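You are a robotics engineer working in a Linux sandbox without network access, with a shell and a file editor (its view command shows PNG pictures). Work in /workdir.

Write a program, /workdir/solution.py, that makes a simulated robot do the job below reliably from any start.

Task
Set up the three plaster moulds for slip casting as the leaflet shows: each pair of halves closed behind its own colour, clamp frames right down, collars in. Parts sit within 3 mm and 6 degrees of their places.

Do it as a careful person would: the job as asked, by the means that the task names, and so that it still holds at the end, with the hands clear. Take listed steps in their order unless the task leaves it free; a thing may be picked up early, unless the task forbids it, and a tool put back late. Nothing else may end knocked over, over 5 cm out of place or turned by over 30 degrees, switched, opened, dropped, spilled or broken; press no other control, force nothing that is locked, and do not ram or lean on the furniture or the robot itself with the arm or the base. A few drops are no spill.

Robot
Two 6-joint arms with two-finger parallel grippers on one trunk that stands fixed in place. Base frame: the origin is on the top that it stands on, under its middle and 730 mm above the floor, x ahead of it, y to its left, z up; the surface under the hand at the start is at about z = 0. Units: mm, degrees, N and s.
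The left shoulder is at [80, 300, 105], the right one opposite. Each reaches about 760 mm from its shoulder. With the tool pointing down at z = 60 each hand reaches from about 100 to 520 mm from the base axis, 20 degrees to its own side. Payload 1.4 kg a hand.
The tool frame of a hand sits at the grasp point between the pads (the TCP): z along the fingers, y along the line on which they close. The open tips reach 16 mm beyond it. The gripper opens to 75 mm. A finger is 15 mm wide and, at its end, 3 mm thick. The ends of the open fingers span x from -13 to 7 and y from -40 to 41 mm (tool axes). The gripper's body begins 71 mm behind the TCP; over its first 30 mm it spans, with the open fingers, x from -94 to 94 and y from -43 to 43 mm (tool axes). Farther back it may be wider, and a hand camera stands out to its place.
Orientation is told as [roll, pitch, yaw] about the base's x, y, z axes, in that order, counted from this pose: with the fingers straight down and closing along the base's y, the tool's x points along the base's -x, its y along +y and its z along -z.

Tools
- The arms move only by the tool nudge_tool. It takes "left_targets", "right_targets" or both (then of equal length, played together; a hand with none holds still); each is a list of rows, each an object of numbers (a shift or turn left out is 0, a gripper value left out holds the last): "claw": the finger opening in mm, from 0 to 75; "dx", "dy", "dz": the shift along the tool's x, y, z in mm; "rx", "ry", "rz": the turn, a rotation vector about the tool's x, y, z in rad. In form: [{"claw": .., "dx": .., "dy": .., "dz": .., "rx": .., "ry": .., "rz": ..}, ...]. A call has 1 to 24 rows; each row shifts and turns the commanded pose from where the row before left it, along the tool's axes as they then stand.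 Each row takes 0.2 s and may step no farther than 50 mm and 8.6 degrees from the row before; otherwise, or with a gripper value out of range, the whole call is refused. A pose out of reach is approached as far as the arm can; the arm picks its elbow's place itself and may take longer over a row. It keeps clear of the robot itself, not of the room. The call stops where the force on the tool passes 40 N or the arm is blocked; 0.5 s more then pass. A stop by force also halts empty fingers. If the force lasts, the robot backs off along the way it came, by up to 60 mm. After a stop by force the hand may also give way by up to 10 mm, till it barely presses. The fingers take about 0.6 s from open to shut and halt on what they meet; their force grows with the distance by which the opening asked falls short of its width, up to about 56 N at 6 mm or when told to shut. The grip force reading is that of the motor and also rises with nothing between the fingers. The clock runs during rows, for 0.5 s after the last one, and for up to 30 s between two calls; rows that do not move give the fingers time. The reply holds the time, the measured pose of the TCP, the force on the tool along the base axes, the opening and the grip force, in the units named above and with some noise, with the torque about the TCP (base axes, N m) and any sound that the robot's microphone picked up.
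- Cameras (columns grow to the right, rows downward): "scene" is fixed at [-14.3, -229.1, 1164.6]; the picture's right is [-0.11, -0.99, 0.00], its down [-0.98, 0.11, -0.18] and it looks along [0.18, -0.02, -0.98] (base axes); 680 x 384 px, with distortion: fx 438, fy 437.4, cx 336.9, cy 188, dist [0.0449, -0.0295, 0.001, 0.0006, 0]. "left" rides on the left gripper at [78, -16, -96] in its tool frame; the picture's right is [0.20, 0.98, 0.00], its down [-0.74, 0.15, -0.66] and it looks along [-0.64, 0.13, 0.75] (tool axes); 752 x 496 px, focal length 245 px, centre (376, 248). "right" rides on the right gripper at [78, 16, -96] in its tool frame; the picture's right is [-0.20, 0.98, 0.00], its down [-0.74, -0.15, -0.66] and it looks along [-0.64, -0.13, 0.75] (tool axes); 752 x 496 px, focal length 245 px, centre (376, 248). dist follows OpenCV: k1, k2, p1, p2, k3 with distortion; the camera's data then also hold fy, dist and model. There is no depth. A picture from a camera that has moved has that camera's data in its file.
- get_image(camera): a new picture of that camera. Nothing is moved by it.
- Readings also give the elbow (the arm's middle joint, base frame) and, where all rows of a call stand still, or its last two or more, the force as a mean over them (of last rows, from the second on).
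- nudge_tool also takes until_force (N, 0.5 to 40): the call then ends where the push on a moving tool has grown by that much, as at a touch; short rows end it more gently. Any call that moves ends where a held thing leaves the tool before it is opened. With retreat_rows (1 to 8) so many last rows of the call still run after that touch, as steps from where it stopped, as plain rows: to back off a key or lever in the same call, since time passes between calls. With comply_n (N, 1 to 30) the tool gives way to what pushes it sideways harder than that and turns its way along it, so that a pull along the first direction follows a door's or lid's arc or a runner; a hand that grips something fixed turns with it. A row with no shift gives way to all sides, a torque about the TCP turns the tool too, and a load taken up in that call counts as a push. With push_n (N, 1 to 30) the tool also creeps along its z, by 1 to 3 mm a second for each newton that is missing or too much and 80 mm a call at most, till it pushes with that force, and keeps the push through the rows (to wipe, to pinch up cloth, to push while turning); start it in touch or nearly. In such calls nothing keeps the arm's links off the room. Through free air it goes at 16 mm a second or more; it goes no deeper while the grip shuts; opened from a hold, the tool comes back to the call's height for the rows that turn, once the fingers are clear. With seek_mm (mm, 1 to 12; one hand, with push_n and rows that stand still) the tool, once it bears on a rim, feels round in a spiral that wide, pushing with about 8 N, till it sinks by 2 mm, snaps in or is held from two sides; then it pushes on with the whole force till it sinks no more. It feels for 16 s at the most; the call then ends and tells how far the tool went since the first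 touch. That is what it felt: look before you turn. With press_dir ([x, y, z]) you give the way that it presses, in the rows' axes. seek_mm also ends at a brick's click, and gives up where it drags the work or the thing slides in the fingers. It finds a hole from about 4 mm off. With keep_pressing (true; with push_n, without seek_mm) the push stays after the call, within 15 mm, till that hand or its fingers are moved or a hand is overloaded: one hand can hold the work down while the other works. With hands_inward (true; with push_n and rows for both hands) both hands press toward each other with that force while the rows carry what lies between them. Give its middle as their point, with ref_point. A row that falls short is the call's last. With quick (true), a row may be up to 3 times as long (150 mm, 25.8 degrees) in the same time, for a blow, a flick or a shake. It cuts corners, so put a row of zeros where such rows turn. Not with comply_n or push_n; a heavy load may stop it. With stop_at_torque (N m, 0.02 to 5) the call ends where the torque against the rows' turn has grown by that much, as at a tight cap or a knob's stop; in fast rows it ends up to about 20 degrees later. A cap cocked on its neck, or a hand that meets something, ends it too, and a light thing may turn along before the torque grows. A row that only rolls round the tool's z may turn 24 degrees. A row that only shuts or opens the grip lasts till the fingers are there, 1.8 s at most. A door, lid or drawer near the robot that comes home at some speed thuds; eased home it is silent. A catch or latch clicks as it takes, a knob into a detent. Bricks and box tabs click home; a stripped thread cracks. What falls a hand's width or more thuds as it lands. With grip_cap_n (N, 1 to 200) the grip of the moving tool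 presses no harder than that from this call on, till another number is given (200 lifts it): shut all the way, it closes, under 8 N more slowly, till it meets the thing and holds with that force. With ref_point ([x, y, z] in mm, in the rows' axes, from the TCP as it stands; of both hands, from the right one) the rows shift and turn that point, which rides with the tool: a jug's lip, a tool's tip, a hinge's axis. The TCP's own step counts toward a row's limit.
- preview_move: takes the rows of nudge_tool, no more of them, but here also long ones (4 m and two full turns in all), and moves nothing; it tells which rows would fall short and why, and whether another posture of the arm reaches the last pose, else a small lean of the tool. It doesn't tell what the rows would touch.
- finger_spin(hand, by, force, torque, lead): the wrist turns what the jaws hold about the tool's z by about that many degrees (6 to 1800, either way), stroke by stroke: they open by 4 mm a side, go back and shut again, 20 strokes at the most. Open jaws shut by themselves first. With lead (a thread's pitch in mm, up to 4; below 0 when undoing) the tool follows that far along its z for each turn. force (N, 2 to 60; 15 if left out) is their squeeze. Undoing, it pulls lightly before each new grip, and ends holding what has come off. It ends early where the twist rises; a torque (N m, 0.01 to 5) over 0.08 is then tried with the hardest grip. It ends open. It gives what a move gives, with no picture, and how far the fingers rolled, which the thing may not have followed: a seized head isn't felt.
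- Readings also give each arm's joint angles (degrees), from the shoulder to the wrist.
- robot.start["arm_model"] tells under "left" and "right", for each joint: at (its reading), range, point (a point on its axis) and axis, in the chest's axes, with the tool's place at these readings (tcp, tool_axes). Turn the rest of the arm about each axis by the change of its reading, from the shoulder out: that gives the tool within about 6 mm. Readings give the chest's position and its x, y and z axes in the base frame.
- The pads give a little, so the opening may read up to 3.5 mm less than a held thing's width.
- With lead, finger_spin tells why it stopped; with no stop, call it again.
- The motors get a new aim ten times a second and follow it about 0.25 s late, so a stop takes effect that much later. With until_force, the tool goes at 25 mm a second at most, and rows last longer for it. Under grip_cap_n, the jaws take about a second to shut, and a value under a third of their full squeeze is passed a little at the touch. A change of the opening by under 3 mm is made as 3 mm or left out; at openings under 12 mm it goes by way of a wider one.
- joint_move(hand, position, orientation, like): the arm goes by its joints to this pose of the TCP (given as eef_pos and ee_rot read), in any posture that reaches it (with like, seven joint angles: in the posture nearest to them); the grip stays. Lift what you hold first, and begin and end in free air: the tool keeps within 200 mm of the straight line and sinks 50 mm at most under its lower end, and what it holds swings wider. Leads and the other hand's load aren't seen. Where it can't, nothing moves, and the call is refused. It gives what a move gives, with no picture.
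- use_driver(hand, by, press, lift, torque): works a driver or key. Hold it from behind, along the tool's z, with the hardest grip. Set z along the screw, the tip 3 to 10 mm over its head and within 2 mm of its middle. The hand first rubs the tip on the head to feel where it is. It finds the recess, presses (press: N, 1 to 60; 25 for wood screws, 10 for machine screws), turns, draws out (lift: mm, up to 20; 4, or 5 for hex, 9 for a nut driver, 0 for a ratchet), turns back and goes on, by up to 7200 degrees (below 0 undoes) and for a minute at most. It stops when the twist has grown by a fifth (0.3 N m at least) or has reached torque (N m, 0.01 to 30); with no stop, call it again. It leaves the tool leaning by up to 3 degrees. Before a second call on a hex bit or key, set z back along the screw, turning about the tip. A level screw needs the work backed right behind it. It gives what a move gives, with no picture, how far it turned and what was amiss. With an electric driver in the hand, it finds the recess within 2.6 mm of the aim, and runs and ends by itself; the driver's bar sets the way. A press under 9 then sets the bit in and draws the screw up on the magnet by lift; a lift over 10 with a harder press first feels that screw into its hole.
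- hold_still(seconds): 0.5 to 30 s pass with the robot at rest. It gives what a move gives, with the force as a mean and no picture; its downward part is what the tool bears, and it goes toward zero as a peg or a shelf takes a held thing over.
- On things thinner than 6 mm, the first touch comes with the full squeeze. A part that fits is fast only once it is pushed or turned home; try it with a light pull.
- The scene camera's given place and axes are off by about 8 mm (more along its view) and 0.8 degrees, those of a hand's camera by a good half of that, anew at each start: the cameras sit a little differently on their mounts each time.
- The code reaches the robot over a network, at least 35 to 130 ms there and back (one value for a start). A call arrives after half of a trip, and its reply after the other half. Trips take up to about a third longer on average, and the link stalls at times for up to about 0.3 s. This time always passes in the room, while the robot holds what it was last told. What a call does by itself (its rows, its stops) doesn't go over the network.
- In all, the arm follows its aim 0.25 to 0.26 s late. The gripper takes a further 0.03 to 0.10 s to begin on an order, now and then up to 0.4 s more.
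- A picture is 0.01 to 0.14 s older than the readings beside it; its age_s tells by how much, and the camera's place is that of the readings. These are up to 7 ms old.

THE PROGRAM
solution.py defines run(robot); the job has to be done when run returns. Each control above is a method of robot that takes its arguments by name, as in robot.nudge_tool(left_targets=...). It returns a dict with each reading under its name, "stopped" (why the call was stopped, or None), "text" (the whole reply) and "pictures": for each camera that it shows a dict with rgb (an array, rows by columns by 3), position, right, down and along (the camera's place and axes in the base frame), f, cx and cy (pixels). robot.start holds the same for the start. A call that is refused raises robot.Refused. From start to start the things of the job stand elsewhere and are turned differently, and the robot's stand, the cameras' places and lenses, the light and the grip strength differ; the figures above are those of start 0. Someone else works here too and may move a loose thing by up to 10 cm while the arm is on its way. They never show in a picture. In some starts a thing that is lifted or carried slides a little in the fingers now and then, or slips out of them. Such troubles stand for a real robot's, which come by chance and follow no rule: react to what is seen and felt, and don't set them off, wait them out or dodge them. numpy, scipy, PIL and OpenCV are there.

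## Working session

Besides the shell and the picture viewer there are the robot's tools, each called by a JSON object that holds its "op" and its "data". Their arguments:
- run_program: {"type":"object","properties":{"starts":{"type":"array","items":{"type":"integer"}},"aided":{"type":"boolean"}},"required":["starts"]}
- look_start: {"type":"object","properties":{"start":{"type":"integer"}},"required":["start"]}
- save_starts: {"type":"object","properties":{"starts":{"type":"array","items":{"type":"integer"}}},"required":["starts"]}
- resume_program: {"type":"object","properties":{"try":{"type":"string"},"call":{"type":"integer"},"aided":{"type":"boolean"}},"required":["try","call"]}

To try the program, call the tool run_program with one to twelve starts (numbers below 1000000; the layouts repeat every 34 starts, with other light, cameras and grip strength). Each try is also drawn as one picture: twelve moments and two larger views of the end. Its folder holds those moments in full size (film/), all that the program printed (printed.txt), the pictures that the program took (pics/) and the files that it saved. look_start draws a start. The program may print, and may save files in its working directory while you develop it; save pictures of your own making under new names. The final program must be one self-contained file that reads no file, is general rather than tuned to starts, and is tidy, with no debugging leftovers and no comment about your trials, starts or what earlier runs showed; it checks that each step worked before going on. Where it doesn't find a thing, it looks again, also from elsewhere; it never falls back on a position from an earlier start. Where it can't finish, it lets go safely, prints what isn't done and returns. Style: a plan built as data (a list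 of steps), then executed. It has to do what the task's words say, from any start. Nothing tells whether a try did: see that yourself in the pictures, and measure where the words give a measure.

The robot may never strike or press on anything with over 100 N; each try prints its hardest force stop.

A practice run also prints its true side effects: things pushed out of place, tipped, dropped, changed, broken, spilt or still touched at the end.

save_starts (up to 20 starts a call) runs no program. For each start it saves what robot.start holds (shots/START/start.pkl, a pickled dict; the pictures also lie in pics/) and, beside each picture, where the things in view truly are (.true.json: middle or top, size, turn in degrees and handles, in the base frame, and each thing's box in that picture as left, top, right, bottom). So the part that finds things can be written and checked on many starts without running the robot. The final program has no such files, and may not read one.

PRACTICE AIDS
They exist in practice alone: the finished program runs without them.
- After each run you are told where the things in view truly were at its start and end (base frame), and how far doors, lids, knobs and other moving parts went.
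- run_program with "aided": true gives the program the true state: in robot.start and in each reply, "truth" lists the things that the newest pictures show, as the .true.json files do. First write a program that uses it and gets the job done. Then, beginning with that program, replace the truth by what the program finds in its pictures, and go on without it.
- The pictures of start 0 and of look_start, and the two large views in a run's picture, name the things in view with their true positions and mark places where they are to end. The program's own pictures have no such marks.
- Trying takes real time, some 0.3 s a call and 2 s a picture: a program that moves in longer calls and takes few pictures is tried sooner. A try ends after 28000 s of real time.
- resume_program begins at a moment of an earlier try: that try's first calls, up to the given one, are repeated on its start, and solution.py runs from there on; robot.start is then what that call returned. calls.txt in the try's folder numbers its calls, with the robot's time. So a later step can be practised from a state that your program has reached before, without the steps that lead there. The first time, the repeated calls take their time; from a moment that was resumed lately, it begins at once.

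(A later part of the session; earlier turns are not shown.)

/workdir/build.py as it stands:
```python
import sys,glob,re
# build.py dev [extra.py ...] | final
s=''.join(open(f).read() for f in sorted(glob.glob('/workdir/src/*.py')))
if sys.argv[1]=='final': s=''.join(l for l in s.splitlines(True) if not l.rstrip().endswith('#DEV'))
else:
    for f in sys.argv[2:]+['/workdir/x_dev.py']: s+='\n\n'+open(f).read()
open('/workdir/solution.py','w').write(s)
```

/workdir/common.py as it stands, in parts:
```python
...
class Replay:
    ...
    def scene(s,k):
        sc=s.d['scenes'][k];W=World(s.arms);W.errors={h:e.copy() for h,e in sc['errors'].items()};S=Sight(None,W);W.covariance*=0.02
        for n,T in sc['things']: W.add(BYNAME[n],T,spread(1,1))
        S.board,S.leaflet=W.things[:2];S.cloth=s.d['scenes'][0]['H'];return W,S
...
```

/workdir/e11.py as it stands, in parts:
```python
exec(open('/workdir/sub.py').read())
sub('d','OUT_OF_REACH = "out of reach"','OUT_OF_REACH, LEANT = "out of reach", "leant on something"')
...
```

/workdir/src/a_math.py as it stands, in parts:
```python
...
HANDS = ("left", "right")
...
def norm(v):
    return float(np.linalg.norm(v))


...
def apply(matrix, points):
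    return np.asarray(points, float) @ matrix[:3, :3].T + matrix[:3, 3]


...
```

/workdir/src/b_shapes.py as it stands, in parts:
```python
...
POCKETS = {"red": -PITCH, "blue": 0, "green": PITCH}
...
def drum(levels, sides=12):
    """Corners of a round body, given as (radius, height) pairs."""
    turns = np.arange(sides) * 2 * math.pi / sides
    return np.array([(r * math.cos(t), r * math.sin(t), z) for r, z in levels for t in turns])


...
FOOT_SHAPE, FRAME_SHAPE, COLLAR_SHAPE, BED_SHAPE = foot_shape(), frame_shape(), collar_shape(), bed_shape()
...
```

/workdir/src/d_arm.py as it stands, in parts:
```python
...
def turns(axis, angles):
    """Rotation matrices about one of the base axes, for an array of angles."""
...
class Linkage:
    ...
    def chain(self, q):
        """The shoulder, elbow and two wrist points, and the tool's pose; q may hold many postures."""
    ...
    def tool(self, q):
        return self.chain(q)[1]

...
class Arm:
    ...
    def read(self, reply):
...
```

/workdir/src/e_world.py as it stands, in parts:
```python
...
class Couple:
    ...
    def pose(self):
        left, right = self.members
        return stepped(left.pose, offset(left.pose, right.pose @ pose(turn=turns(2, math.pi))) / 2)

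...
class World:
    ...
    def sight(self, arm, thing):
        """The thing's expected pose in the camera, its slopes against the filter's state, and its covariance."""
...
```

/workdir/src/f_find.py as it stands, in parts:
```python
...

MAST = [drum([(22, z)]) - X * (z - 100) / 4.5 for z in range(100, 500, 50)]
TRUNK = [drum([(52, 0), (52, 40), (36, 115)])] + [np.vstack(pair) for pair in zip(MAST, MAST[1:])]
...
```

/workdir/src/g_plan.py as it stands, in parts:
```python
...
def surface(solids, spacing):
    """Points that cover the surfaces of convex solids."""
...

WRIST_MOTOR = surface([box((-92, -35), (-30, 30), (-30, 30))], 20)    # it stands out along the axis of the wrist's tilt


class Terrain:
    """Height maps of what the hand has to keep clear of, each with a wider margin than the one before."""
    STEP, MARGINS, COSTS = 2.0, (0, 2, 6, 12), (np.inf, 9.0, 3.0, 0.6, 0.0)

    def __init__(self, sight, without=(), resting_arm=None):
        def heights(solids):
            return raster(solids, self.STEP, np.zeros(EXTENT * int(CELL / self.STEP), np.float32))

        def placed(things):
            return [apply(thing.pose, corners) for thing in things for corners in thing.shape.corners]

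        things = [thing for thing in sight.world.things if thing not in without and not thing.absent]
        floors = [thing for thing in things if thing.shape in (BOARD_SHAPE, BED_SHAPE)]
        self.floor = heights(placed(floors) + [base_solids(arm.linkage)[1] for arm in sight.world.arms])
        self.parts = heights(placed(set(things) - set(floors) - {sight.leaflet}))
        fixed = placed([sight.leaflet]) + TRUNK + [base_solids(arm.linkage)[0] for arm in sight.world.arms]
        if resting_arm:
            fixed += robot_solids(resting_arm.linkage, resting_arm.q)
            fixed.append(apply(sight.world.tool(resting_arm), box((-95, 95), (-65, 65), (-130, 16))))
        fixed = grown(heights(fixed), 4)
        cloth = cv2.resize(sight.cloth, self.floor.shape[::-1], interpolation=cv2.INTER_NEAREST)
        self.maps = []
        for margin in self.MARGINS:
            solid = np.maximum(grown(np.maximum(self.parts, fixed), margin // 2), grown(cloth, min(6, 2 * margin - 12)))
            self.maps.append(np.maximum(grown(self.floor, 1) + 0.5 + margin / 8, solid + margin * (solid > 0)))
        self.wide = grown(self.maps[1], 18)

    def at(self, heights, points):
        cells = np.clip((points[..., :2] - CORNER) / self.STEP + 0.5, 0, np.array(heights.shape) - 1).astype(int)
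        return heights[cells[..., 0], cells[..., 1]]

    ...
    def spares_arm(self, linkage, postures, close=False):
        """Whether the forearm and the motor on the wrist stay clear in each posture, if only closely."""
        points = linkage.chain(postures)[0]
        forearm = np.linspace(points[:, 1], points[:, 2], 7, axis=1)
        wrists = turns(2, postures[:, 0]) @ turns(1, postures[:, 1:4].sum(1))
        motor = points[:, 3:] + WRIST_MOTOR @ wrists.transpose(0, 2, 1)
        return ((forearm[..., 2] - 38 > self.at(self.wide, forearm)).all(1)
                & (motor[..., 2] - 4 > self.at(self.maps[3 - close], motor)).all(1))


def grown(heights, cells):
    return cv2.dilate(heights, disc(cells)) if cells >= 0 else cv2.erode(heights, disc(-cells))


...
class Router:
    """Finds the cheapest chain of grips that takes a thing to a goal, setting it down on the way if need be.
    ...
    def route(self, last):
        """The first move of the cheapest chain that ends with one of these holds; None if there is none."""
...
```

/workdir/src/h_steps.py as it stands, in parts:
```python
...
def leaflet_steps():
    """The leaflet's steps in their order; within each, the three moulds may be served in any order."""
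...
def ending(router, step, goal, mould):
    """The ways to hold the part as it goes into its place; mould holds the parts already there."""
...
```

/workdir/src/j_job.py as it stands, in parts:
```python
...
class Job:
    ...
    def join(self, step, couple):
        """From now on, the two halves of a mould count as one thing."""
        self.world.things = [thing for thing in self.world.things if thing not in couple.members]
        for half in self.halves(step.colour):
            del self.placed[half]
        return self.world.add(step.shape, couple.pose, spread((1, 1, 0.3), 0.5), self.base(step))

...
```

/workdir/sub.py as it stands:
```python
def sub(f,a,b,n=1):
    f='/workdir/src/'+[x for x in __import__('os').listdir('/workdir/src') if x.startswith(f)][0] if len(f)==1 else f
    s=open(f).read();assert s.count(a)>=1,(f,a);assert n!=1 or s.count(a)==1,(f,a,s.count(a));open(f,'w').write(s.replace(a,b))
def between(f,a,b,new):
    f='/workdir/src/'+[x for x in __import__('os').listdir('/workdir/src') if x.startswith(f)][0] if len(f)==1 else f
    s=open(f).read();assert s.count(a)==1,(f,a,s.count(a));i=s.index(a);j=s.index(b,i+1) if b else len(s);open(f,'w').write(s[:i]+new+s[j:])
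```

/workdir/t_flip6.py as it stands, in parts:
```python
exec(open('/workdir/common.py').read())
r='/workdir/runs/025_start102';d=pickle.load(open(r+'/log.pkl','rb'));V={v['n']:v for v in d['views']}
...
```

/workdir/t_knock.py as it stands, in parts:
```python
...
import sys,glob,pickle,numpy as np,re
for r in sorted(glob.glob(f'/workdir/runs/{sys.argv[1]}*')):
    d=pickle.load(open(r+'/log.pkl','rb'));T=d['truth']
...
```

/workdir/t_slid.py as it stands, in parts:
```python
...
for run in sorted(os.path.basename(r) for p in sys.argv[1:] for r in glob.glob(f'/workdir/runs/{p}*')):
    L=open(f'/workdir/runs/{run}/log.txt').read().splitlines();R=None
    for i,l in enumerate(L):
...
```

```bash
cd /workdir; export OMP_NUM_THREADS=1 OPENBLAS_NUM_THREADS=1; cat dev.py | head -20; cat > t_house3.py <<'E'
import sys
exec(open('/workdir/common.py').read())
np.set_printoptions(precision=0,suppress=True,linewidth=200)
for r in sorted(glob.glob(f'/workdir/runs/{sys.argv[1]}*')):
    R=Replay(os.path.basename(r)); sc=R.d['scenes']; out=[]; total=0
    for k in range(len(sc)):
        n0=sc[k]['n']; n1=sc[k+1]['n'] if k+1<len(sc) else 1e9
        vs=[v for n,v in R.V.items() if n0<=n<n1]
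        if not vs: continue
        W,S=R.scene(k); T=Terrain(S); total+=1; worst=None
        for v in vs:
            L=R.arms[HANDS.index(v['hand'])].linkage; q=v['q'][None]
            p=L.chain(q)[0]; M=p[:,3:]+WRIST_MOTOR@(turns(2,q[:,0])@turns(1,q[:,1:4].sum(1))).transpose(0,2,1)
            c=[(M[...,2]-4-T.at(h,M))[0] for h in T.maps]; cls=sum(x.min()>0 for x in c)
            if cls<4 and (worst is None or cls<worst[0]): i=c[3].argmin(); worst=(cls,v['n'],M[0,i],T.at(T.maps[3],M)[0,i],L.tool(q)[0,:3,3])
        if worst: out.append('   class %d view %d motor %s map %.0f tcp %s'%worst)
    print(os.path.basename(r),total,'moves',len(out),'near'); print('\n'.join(out)) if out else None
E
(python t_house3.py 027 > /tmp/h27.txt 2>&1 &  python t_house3.py 023 > /tmp/h23.txt 2>&1; wait); cat /tmp/h27.txt /tmp/h23.txt
```

```text
import glob,json,os,pickle,time
KEEP=1
from PIL import Image
for _f in sorted(glob.glob('/workdir/src/*.py')): exec(compile(open(_f).read(),_f,'exec'))
exec(open('/workdir/x_dev.py').read())
np.set_printoptions(precision=2,suppress=True,linewidth=170)
def loadpic(f):
    d=json.load(open(f[:-4]+'.json'));d['rgb']=np.array(Image.open(f).convert('RGB'));return d
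def overlay(pic,items,scale=4,r=None,size=None):
    """items: (shape,seen). returns upright crop"""
    px=np.vstack([pic.edges(s,T)[1] for s,T in items])
    if r=='full': x0,y0,x1,y1=0,0,pic.size[0],pic.size[1]
    else:
        c=(px.min(0)+px.max(0))/2 if len(px) else pic.size/2
        r=r or (int((px.max(0)-px.min(0)).max()/2+10) if len(px) else 100)
        x0,y0=(c-r).astype(int);x1,y1=x0+2*r,y0+2*r
        if size: scale=size/(2*r)
    im=np.array(Image.fromarray(pic.rgb).crop((x0,y0,x1,y1)).resize((round((x1-x0)*scale),round((y1-y0)*scale)),Image.BICUBIC))
    for p in px: cv2.circle(im,tuple(np.round(((p-(x0,y0)+0.5)*scale-0.5)*4).astype(int).tolist()),4 if scale>1.5 else 2,(0,255,255),-1,cv2.LINE_AA,2)
    return np.ascontiguousarray(im[::-1,::-1])
027_start272 20 moves 6 near
   class 0 view 32 motor [-92. -40. 186.] map 462 tcp [  13. -145.   81.]
   class 3 view 108 motor [-50. -42. 231.] map 373 tcp [  -4. -146.   87.]
   class 3 view 161 motor [-12. -38. 248.] map 253 tcp [   7. -150.   94.]
   class 3 view 197 motor [-41. -42. 256.] map 337 tcp [   6. -150.  107.]
   class 2 view 250 motor [-23. -34. 267.] map 322 tcp [   9. -149.  115.]
   class 2 view 287 motor [-44. -33. 314.] map 421 tcp [  12. -138.  161.]
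027_start274 26 moves 0 near
027_start276 22 moves 0 near
027_start277 23 moves 1 near
   class 3 view 59 motor [314. 410.  81.] map 92 tcp [168. 288.  33.]
027_start278 30 moves 0 near
027_start279 20 moves 0 near
027_start280 22 moves 1 near
   class 3 view 120 motor [ 266. -484.  152.] map 162 tcp [ 213. -360.   34.]
027_start281 23 moves 0 near
027_start282 25 moves 0 near
027_start283 27 moves 0 near
027_start292 24 moves 1 near
   class 0 view 51 motor [341. 237.  64.] map 80 tcp [166. 309.  34.]
027_start304 29 moves 1 near
   class 0 view 215 motor [101. 260. 122.] map 142 tcp [237. 143.  53.]
023_start236 38 moves 2 near
   class 3 view 178 motor [ 236. -557.  163.] map 162 tcp [ 174. -481.   28.]
   class 0 view 239 motor [162. -39.  86.] map 97 tcp [ 240. -188.   54.]
023_start237 26 moves 1 near
   class 2 view 111 motor [ 245. -450.  168.] map 172 tcp [ 253. -341.   37.]
023_start238 32 moves 7 near
   class 0 view 29 motor [-99. -40. 153.] map 462 tcp [  12. -144.   53.]
   class 3 view 96 motor [-41. -40. 223.] map 361 tcp [  -5. -143.   75.]
   class 0 view 137 motor [ 142. -136.  105.] map 121 tcp [248.  -2.  44.]
   class 3 view 225 motor [-14. -36. 272.] map 277 tcp [   7. -150.  120.]
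   class 2 view 252 motor [-51. -43. 260.] map 382 tcp [   9. -147.  112.]
   class 0 view 308 motor [-57. -35. 255.] map 462 tcp [  10. -151.  115.]
   class 1 view 343 motor [-44. -32. 313.] map 430 tcp [  12. -138.  160.]
023_start239 20 moves 0 near
023_start241 23 moves 0 near
023_start244 14 moves 0 near
023_start246 26 moves 2 near
   class 3 view 85 motor [-92.  42. 260.] map 462 tcp [ 19. 152.  95.]
   class 2 view 107 motor [ 246. -505.  142.] map 172 tcp [ 215. -358.   34.]
023_start248 24 moves 0 near
023_start250 25 moves 0 near
023_start252 22 moves 0 near
023_start256 32 moves 0 near
023_start266 23 moves 1 near
   class 0 view 52 motor [353. 346.  71.] map 80 tcp [167. 323.  30.]
```

```bash
cd /workdir; export OMP_NUM_THREADS=1 OPENBLAS_NUM_THREADS=1; grep -n "def drum" -A8 src/b_shapes.py; grep -n "TRUNK\|MAST" src/*.py; cat > e12.py <<'E'
exec(open('/workdir/sub.py').read())
between('g','WRIST_MOTOR = ','\n\nclass Terrain','''# A motor stands out from the wrist, along the axis of its tilt.
WRIST_MOTOR = surface([drum([(33, -92), (33, -35)], 8)[:, ::-1]], 20)
''')
sub('g','''        fixed = placed([sight.leaflet]) + TRUNK + [base''','''        fixed = placed([sight.leaflet]) + TRUNK[:1] + [base''')
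sub('g','''        self.maps = []
''','''        self.below_mast = np.maximum.reduce([self.floor, self.parts, fixed, grown(cloth, -12)])
        self.below_mast = [grown(self.below_mast, margin // 2) + margin + 4 for margin in (12, 6)]
        self.maps, fixed = [], np.maximum(fixed, grown(heights(TRUNK), 4))
''')
sub('g','''        return ((forearm[..., 2] - 38 > self.at(self.wide, forearm)).all(1)
                & (motor[..., 2] - 4 > self.at(self.maps[3 - close], motor)).all(1))
''','''        x, y, z = np.moveaxis(motor, -1, 0)
        clear = (z > self.at(self.below_mast[close], motor)) & (np.hypot(x + (z - 100) / MAST_SLOPE, y) > 28)
        return clear.all(1) & (forearm[..., 2] - 38 > self.at(self.wide, forearm)).all(1)
''')
sub('f','MAST = [drum([(22, z)]) - X * (z - 100) / 4.5 for','MAST_SLOPE = 4.5                  # it leans backward from the top of the trunk\nMAST = [drum([(22, z)]) - X * (z - 100) / MAST_SLOPE for')
sub('g','''        self.below_mast = np.maximum.reduce([self.floor, self.parts, fixed, grown(cloth, -12)])
        self.below_mast = [grown(self.below_mast, margin // 2) + margin + 4 for margin in (12, 6)]
''','''        plain = np.maximum.reduce([self.floor, self.parts, fixed, grown(cloth, -12)])
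        self.without_mast = [grown(plain, margin // 2) + margin + 4 for margin in (12, 6)]
''')
sub('g','self.below_mast[close]','self.without_mast[close]')
E
python e12.py; sed -n 112,168p src/g_plan.py
cat > t_house3.py <<'E'
import sys
exec(open('/workdir/common.py').read())
np.set_printoptions(precision=0,suppress=True,linewidth=200)
NEW=WRIST_MOTOR; steps=sum(leaflet_steps(),[])
def plan(W,S,thing,sts,daring):
    bed=next(t for t in W.things if t.shape is BED_SHAPE); r=Router(S,thing,lambda *a:0,daring); out=[]
    for s in sts:
        mould=[t for t in W.things if t is not thing and t.shape.radius<100 and norm((t.centre-apply(bed.pose,POCKETS[s.colour]*X))[:2])<25]
        mv=r.route(ending(r,s,bed.pose@s.place,mould)); out.append('%.1f'%mv.cost if mv else '-')
    return '/'.join(out)
for r in sorted(glob.glob(f'/workdir/runs/{sys.argv[1]}*')):
    R=Replay(os.path.basename(r)); sc=R.d['scenes']; out=[]; total=0
    dos=[l for l in open(r+'/log.txt') if l.startswith('== DO')]
    for k in range(len(sc)):
        n0=sc[k]['n']; n1=sc[k+1]['n'] if k+1<len(sc) else 1e9
        vs=[v for n,v in R.V.items() if n0<=n<n1]
        if not vs: continue
        W,S=R.scene(k); T=Terrain(S); total+=1; worst=None
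        for v in vs:
            L=R.arms[HANDS.index(v['hand'])].linkage; q=v['q'][None]
            p=L.chain(q)[0]; M=p[:,3:]+WRIST_MOTOR@(turns(2,q[:,0])@turns(1,q[:,1:4].sum(1))).transpose(0,2,1)
            c=[(M[...,2]-T.at(h,M))[0] for h in T.without_mast]; mast=np.hypot(M[...,0]+(M[...,2]-100)/4.5,M[...,1]).min()
            cls=sum(x.min()>0 for x in c)*(mast>28)
            if cls<2 and (worst is None or c[1].min()<worst[1]): i=c[0].argmin(); worst=(cls,c[1].min(),mast,v['n'],M[0,i],T.at(T.without_mast[0],M)[0,i],L.tool(q)[0,:3,3]); wv=v
        if worst:
            line='   class %d (%.0f, mast %.0f) view %d motor %s map %.0f tcp %s'%worst
            names=[v['load'][0][0] for v in vs if v['load']]
            if names and 'pair' not in names[0]:
                first=next(v for v in vs if v['load']); spot=(first['camera']@first['load'][0][1])[:3,3]
                thing=min((t for t in W.things if t.shape.name==names[0]),key=lambda t:norm(t.pose[:3,3]-spot)); sts=[s for s in steps if s.shape is thing.shape]
                line+=' | '+names[0]
                for WRIST_MOTOR,d in ((NEW[:1]*0,False),(NEW,False),(NEW,True)): line+='  '+plan(W,S,thing,sts,d)
            out.append(line)
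    print(os.path.basename(r),total,'moves',len(out),'near',flush=True); print('\n'.join(out)) if out else None
E
(python t_house3.py 027 > /tmp/h27.txt 2>&1 &  python t_house3.py 023 > /tmp/h23.txt 2>&1; wait); cat /tmp/h27.txt /tmp/h23.txt | grep -v " 0 near"
```

```text
16:def drum(levels, sides=12):
17-    """Corners of a round body, given as (radius, height) pairs."""
18-    turns = np.arange(sides) * 2 * math.pi / sides
19-    return np.array([(r * math.cos(t), r * math.sin(t), z) for r, z in levels for t in turns])
20-
21-
22-def hull(corners):
23-    """The planes (outward normal, offset) of a convex body."""
24-    return np.unique(np.round(ConvexHull(corners).equations, 4) + 0.0, axis=0)
src/f_find.py:22:MAST = [drum([(22, z)]) - X * (z - 100) / 4.5 for z in range(100, 500, 50)]
src/f_find.py:23:TRUNK = [drum([(52, 0), (52, 40), (36, 115)])] + [np.vstack(pair) for pair in zip(MAST, MAST[1:])]
src/f_find.py:304:        self.fixtures = TRUNK + [solid for arm in world.arms for solid in base_solids(arm.linkage)]
src/g_plan.py:132:        fixed = placed([sight.leaflet]) + TRUNK + [base_solids(arm.linkage)[0] for arm in sight.world.arms]


# A motor stands out from the wrist, along the axis of its tilt.
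WRIST_MOTOR = surface([drum([(33, -92), (33, -35)], 8)[:, ::-1]], 20)


class Terrain:
    """Height maps of what the hand has to keep clear of, each with a wider margin than the one before."""
    STEP, MARGINS, COSTS = 2.0, (0, 2, 6, 12), (np.inf, 9.0, 3.0, 0.6, 0.0)

    def __init__(self, sight, without=(), resting_arm=None):
        def heights(solids):
            return raster(solids, self.STEP, np.zeros(EXTENT * int(CELL / self.STEP), np.float32))

        def placed(things):
            return [apply(thing.pose, corners) for thing in things for corners in thing.shape.corners]

        things = [thing for thing in sight.world.things if thing not in without and not thing.absent]
        floors = [thing for thing in things if thing.shape in (BOARD_SHAPE, BED_SHAPE)]
        self.floor = heights(placed(floors) + [base_solids(arm.linkage)[1] for arm in sight.world.arms])
        self.parts = heights(placed(set(things) - set(floors) - {sight.leaflet}))
        fixed = placed([sight.leaflet]) + TRUNK[:1] + [base_solids(arm.linkage)[0] for arm in sight.world.arms]
        if resting_arm:
            fixed += robot_solids(resting_arm.linkage, resting_arm.q)
            fixed.append(apply(sight.world.tool(resting_arm), box((-95, 95), (-65, 65), (-130, 16))))
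        fixed = grown(heights(fixed), 4)
        cloth = cv2.resize(sight.cloth, self.floor.shape[::-1], interpolation=cv2.INTER_NEAREST)
        plain = np.maximum.reduce([self.floor, self.parts, fixed, grown(cloth, -12)])
        self.without_mast = [grown(plain, margin // 2) + margin + 4 for margin in (12, 6)]
        self.maps, fixed = [], np.maximum(fixed, grown(heights(TRUNK), 4))
        for margin in self.MARGINS:
            solid = np.maximum(grown(np.maximum(self.parts, fixed), margin // 2), grown(cloth, min(6, 2 * margin - 12)))
            self.maps.append(np.maximum(grown(self.floor, 1) + 0.5 + margin / 8, solid + margin * (solid > 0)))
        self.wide = grown(self.maps[1], 18)

    def at(self, heights, points):
        cells = np.clip((points[..., :2] - CORNER) / self.STEP + 0.5, 0, np.array(heights.shape) - 1).astype(int)
        return heights[cells[..., 0], cells[..., 1]]

    def cost(self, tools, points):
        """For each pose of the tool, the cost of how near the points (tool axes) come to anything."""
        there = points @ tools[:, :3, :3].transpose(0, 2, 1) + tools[:, None, :3, 3]
        return np.take(self.COSTS, sum((there[..., 2] > self.at(heights, there)).all(1) for heights in self.maps))

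    def spares_arm(self, linkage, postures, close=False):
        """Whether the forearm and the motor on the wrist stay clear in each posture, if only closely."""
        points = linkage.chain(postures)[0]
        forearm = np.linspace(points[:, 1], points[:, 2], 7, axis=1)
        wrists = turns(2, postures[:, 0]) @ turns(1, postures[:, 1:4].sum(1))
        motor = points[:, 3:] + WRIST_MOTOR @ wrists.transpose(0, 2, 1)
        x, y, z = np.moveaxis(motor, -1, 0)
        clear = (z > self.at(self.without_mast[close], motor)) & (np.hypot(x + (z - 100) / MAST_SLOPE, y) > 28)
        return clear.all(1) & (forearm[..., 2] - 38 > self.at(self.wide, forearm)).all(1)


def grown(heights, cells):
    return cv2.dilate(heights, disc(cells)) if cells >= 0 else cv2.erode(heights, disc(-cells))
027_start277 23 moves 1 near
   class 0 (-12, mast 462) view 60 motor [317. 401.  76.] map 96 tcp [168. 289.  30.] | foot  7.7/8.3/7.7  8.9/8.9/8.9  8.9/8.9/8.9
027_start292 24 moves 1 near
   class 0 (-20, mast 361) view 53 motor [335. 228.  58.] map 84 tcp [166. 311.  32.] | foot  8.4/8.0/8.1  8.4/8.0/8.1  8.4/8.0/8.1
027_start304 29 moves 1 near
   class 0 (-21, mast 224) view 216 motor [108. 261. 118.] map 146 tcp [238. 143.  45.] | red half  21.0/21.6  21.1/21.7  21.1/21.7
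023_start236 38 moves 1 near
   class 0 (-6, mast 107) view 240 motor [156. -35.  88.] map 101 tcp [ 240. -189.   54.] | red half  10.4/11.0  10.4/11.0  10.4/11.0
023_start238 32 moves 2 near
   class 0 (-18, mast 139) view 138 motor [ 135. -141.  101.] map 125 tcp [250.  -8.  39.] | red half  7.1/8.5  7.1/8.5  7.1/8.5
   class 0 (127, mast 27) view 308 motor [-35. -27. 253.] map 132 tcp [  10. -151.  115.] | collar  0.4/1.7/0.8  0.4/1.7/0.8  0.4/1.7/0.8
023_start246 26 moves 1 near
   class 1 (18, mast 499) view 107 motor [ 252. -501.  149.] map 152 tcp [ 215. -358.   34.] | red half  3.8/2.5  5.2/2.5  3.8/2.5
023_start266 23 moves 1 near
   class 0 (-14, mast 439) view 53 motor [352. 335.  64.] map 84 tcp [165. 323.  29.] | foot  6.4/6.4/10.2  6.4/6.4/10.2  6.4/6.4/9.7
```

```bash
cd /workdir && export OMP_NUM_THREADS=1 OPENBLAS_NUM_THREADS=1 && md5sum solution.py old/final_v10.py && python build.py final && python lint.py; md5sum solution.py; wc -l solution.py; grep -n "#DEV\|log(" solution.py | head; python -m pyflakes solution.py 2>&1 | head
```

```text
ba4ded309a0b161a30d344d53f012a05  solution.py
ba4ded309a0b161a30d344d53f012a05  old/final_v10.py
unused local drum turns
unused local square outward
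unused local pair_shape turn
unused local gripper_solids opening
unused local gripper_solids side
unused local visible_edges turn
unused local track pixels
unused local track across
unused local preview count
unused local drive stride
unused local drive first
unused local robot_solids ball
unused local lambda light
unused local lambda light
unused local lambda light
unused local palette tints
unused local inward board
unused local inward spot
unused local identify near
unused local identify reach
unused local identify anchor
unused local ways_to_lie colour
unused local grips width
unused local grips heights
unused local grips middle
unused local grips offsets
unused local overhang shape
unused local __init__ without
unused local __init__ plain
unused local lay_out_stops now
unused local aloft inward
unused local aloft out
unused local leaflet_steps base
unused local mould colour
unused local strays back
unused local strays bounds
unused local misfit step
unused local misfit seen
unused local candidates shapes
unused top: ['half_shape', 'pair_shape', 'run']
unused methods: []
long lines: []
5894fe2abe6c549542d843ae9cf1bee3  solution.py
2694 solution.py
390:        red, green, blue = np.moveaxis(np.log(image + 6), 2, 0)
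python3.13: No module named pyflakes
```

```bash
cd /workdir && diff old/final_v10.py solution.py
```

```text
581c581
< OUT_OF_REACH = "out of reach"
---
> OUT_OF_REACH, LEANT = "out of reach", "leant on something"
797a798
>         leant = any(LEANT in line and arm.hand in line for line in reply["text"].splitlines() for arm in paths)
798a800,801
>         if leant and (free or claw is None):      # a change of grip is seen through
>             stopped = LEANT
994c997,998
< MAST = [drum([(22, z)]) - X * (z - 100) / 4.5 for z in range(100, 500, 50)]
---
> MAST_SLOPE = 4.5                  # it leans backward from the top of the trunk
> MAST = [drum([(22, z)]) - X * (z - 100) / MAST_SLOPE for z in range(100, 500, 50)]
1548a1553,1556
> # A motor stands out from the wrist, along the axis of its tilt.
> WRIST_MOTOR = surface([drum([(33, -92), (33, -35)], 8)[:, ::-1]], 20)
> 
> 
1564c1572
<         fixed = placed([sight.leaflet]) + TRUNK + [base_solids(arm.linkage)[0] for arm in sight.world.arms]
---
>         fixed = placed([sight.leaflet]) + TRUNK[:1] + [base_solids(arm.linkage)[0] for arm in sight.world.arms]
1570c1578,1580
<         self.maps = []
---
>         plain = np.maximum.reduce([self.floor, self.parts, fixed, grown(cloth, -12)])
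>         self.without_mast = [grown(plain, margin // 2) + margin + 4 for margin in (12, 6)]
>         self.maps, fixed = [], np.maximum(fixed, grown(heights(TRUNK), 4))
1585,1586c1595,1596
<     def spares_arm(self, linkage, postures):
<         """Whether the forearm stays clear in each posture."""
---
>     def spares_arm(self, linkage, postures, close=False):
>         """Whether the forearm and the motor on the wrist stay clear in each posture, if only closely."""
1588,1589c1598,1603
<         there = np.linspace(points[:, 1], points[:, 2], 7, axis=1)
<         return (there[..., 2] - 38 > self.at(self.wide, there)).all(1)
---
>         forearm = np.linspace(points[:, 1], points[:, 2], 7, axis=1)
>         wrists = turns(2, postures[:, 0]) @ turns(1, postures[:, 1:4].sum(1))
>         motor = points[:, 3:] + WRIST_MOTOR @ wrists.transpose(0, 2, 1)
>         x, y, z = np.moveaxis(motor, -1, 0)
>         clear = (z > self.at(self.without_mast[close], motor)) & (np.hypot(x + (z - 100) / MAST_SLOPE, y) > 28)
>         return clear.all(1) & (forearm[..., 2] - 38 > self.at(self.wide, forearm)).all(1)
1700c1714
<             own[open_] += np.where(terrain.spares_arm(arm.linkage, postures) & (gaps > least),
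---
>             own[open_] += np.where(terrain.spares_arm(arm.linkage, postures, self.daring) & (gaps > least),
1827c1841
<         if all(linkage.room(q) > 0 for q in path) and terrain.spares_arm(linkage, postures).all():
---
>         if all(linkage.room(q) > 0 for q in path) and terrain.spares_arm(linkage, postures, True).all():
1947a1962,1965
> class Knock(Trouble):
>     """An arm has met something, which may have left its place."""
> 
> 
2015c2033
<         if stopped:
---
>         if stopped and stopped != LEANT:
2017,2018c2035,2036
<         if options.get("free", True) and norm(self.arm.force) > 20:
<             raise Trouble(f"the {self.arm.hand} arm has met something")
---
>         if stopped or options.get("free", True) and norm(self.arm.force) > 20:
>             raise Knock(f"the {self.arm.hand} arm has met something")
2224c2242
<         self.go([], free=False)
---
>         drive({self.arm: []}, free=False)
2501a2520
>                 print(f"Held up: the {step} is not in its place.")
2651c2670,2671
<             except Trouble:
---
>             except Trouble as trouble:
>                 print(f"Held up: {trouble}.")
2652a2673
>                 self.doubted.update(step.colour for step in self.placed if isinstance(trouble, Knock))
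```

```bash
cd /workdir && sed -n 745,830p solution.py
```

```text
    def preview(self, path, claw=None):
        """What the robot says of a path of postures, without moving."""
        knots, count = [self.aim, *path], 24 // len(path)
        legs = [np.linspace(a, b, count, endpoint=False) for a, b in zip(knots, knots[1:])]
        rows = as_rows(self.linkage.tool(np.vstack([*legs, path[-1]])))
        if claw is not None:
            rows[0]["claw"] = float(claw)
        text = self.robot.preview_move(**{f"{self.hand}_targets": rows})["text"]
        return text

    def within(self, q):
        return np.clip(q, self.linkage.limits[0] + 1.5 * DEG, self.linkage.limits[1] - 1.5 * DEG)

    def learn(self, before, settled, free):
        """After a move in free air, mends the idea of the aim and of the friction by how far each joint trails."""
        travel, linkage, burden = np.abs(self.q - before), self.linkage, self.burden(self.q)
        carry = np.eye(12)
        carry[:6, :6] = np.linalg.solve(linkage.jacobian(self.q), lever(
            linkage.tool(self.q)[:3, 3] - linkage.tool(before)[:3, 3]) @ linkage.jacobian(before))
        self.doubt = carry @ self.doubt @ carry.T + np.diag(np.repeat([1, 0.02], 6)) * DEG ** 2 * (
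            0.001 + 0.015 * travel.sum())
        for joint, heading in enumerate(self.heading if free else ()):
            behind, band = self.aim[joint] - self.q[joint], self.friction[joint] * burden[joint]
            if travel[joint] < 0.25 * DEG or self.lash[joint] * heading <= 0:
                heading = np.sign(behind)
                if abs(behind) < band:
                    continue
            slope, surprise = np.kron([1, heading * burden[joint]], np.eye(6)[joint]), behind - heading * band
            noise = (0.1 * DEG + min(0.1 * DEG if settled else 0.3 * DEG, 0.02 * travel[joint])) ** 2
            self.doubt[joint, joint] += max(0, surprise ** 2 / 4 - noise - slope @ self.doubt @ slope)
            gain = self.doubt @ slope / (slope @ self.doubt @ slope + noise)
            self.aim -= gain[:6] * surprise
            self.friction += gain[6:] * surprise
            self.doubt -= np.outer(gain, slope @ self.doubt)


def drive(paths, stride=45, claw=None, rest=0, free=True, **options):
    """Plays paths of postures, one for each arm given, at once; tells why the move was stopped, if it was."""
    before = {arm: arm.q for arm in paths}
    rows = {arm: arm.rows(path, stride) for arm, path in paths.items()}
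    count = max(1, max(map(len, rows.values())) + rest)
    for own in rows.values():
        own.extend({} for _ in range(count - len(own)))
        if claw is not None:
            own[0]["claw"] = float(claw)
    robot = next(iter(paths)).robot
    for first in range(0, count, 24):
        targets = {f"{arm.hand}_targets": own[first:first + 24] for arm, own in rows.items()}
        try:
            reply = robot.nudge_tool(**targets, **options)
        except robot.Refused as refusal:
            reply = {**robot.hold_still(seconds=0.5), "stopped": f"refused ({refusal})"}
        leant = any(LEANT in line and arm.hand in line for line in reply["text"].splitlines() for arm in paths)
        stopped = reply["stopped"] or (OUT_OF_REACH if OUT_OF_REACH in reply["text"] else None)
        if leant and (free or claw is None):      # a change of grip is seen through
            stopped = LEANT
        if stopped:
            break
    for arm, path in paths.items():
        for passed in path[:-1]:
            arm.reach(passed)
        arm.read(reply)
        if stopped:
            arm.aim, arm.heading = arm.q.copy(), np.zeros(6)
            arm.doubt[:6, :6] += np.eye(6) * (0.7 * DEG) ** 2
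        arm.learn(before[arm], rest > 2, free and rest > 1 and not stopped and norm(arm.force) < 8)
    return stopped


# ---------------------------------------------------------------- where the hands and the things truly are

def spread(place, turn):
    """A pose's covariance from its standard deviations in mm and in degrees."""
    return np.diag(np.r_[np.broadcast_to(place, 3), np.broadcast_to(turn, 3) * DEG] ** 2)


def in_axes(frame):
    """Maps a step in the outer axes to the same step in the frame's axes."""
    return np.kron(np.eye(2), frame[:3, :3].T)


# An arm's errors: joint offsets, joint play, its stand, its hand, and a rest that changes with the posture.
ERROR_MEANS = np.array([np.array([0, 0.5, 0, 0, 0, 0]) * DEG, np.array([0.1, 0.05, 0, 0.1, 0.12, 0.15]) * DEG,
                        [0, 0, 0, 0, -0.8 * DEG, 0], [-1.5, 0, 0, 0, 0, 0], np.zeros(6)])
ERROR_SIGMAS = np.array([np.array([0.8, 0.8, 2.2, 3, 1.5, 1.5]) * DEG, np.array([5, 5, 3, 15, 10, 25]) * DEG / 100,
```

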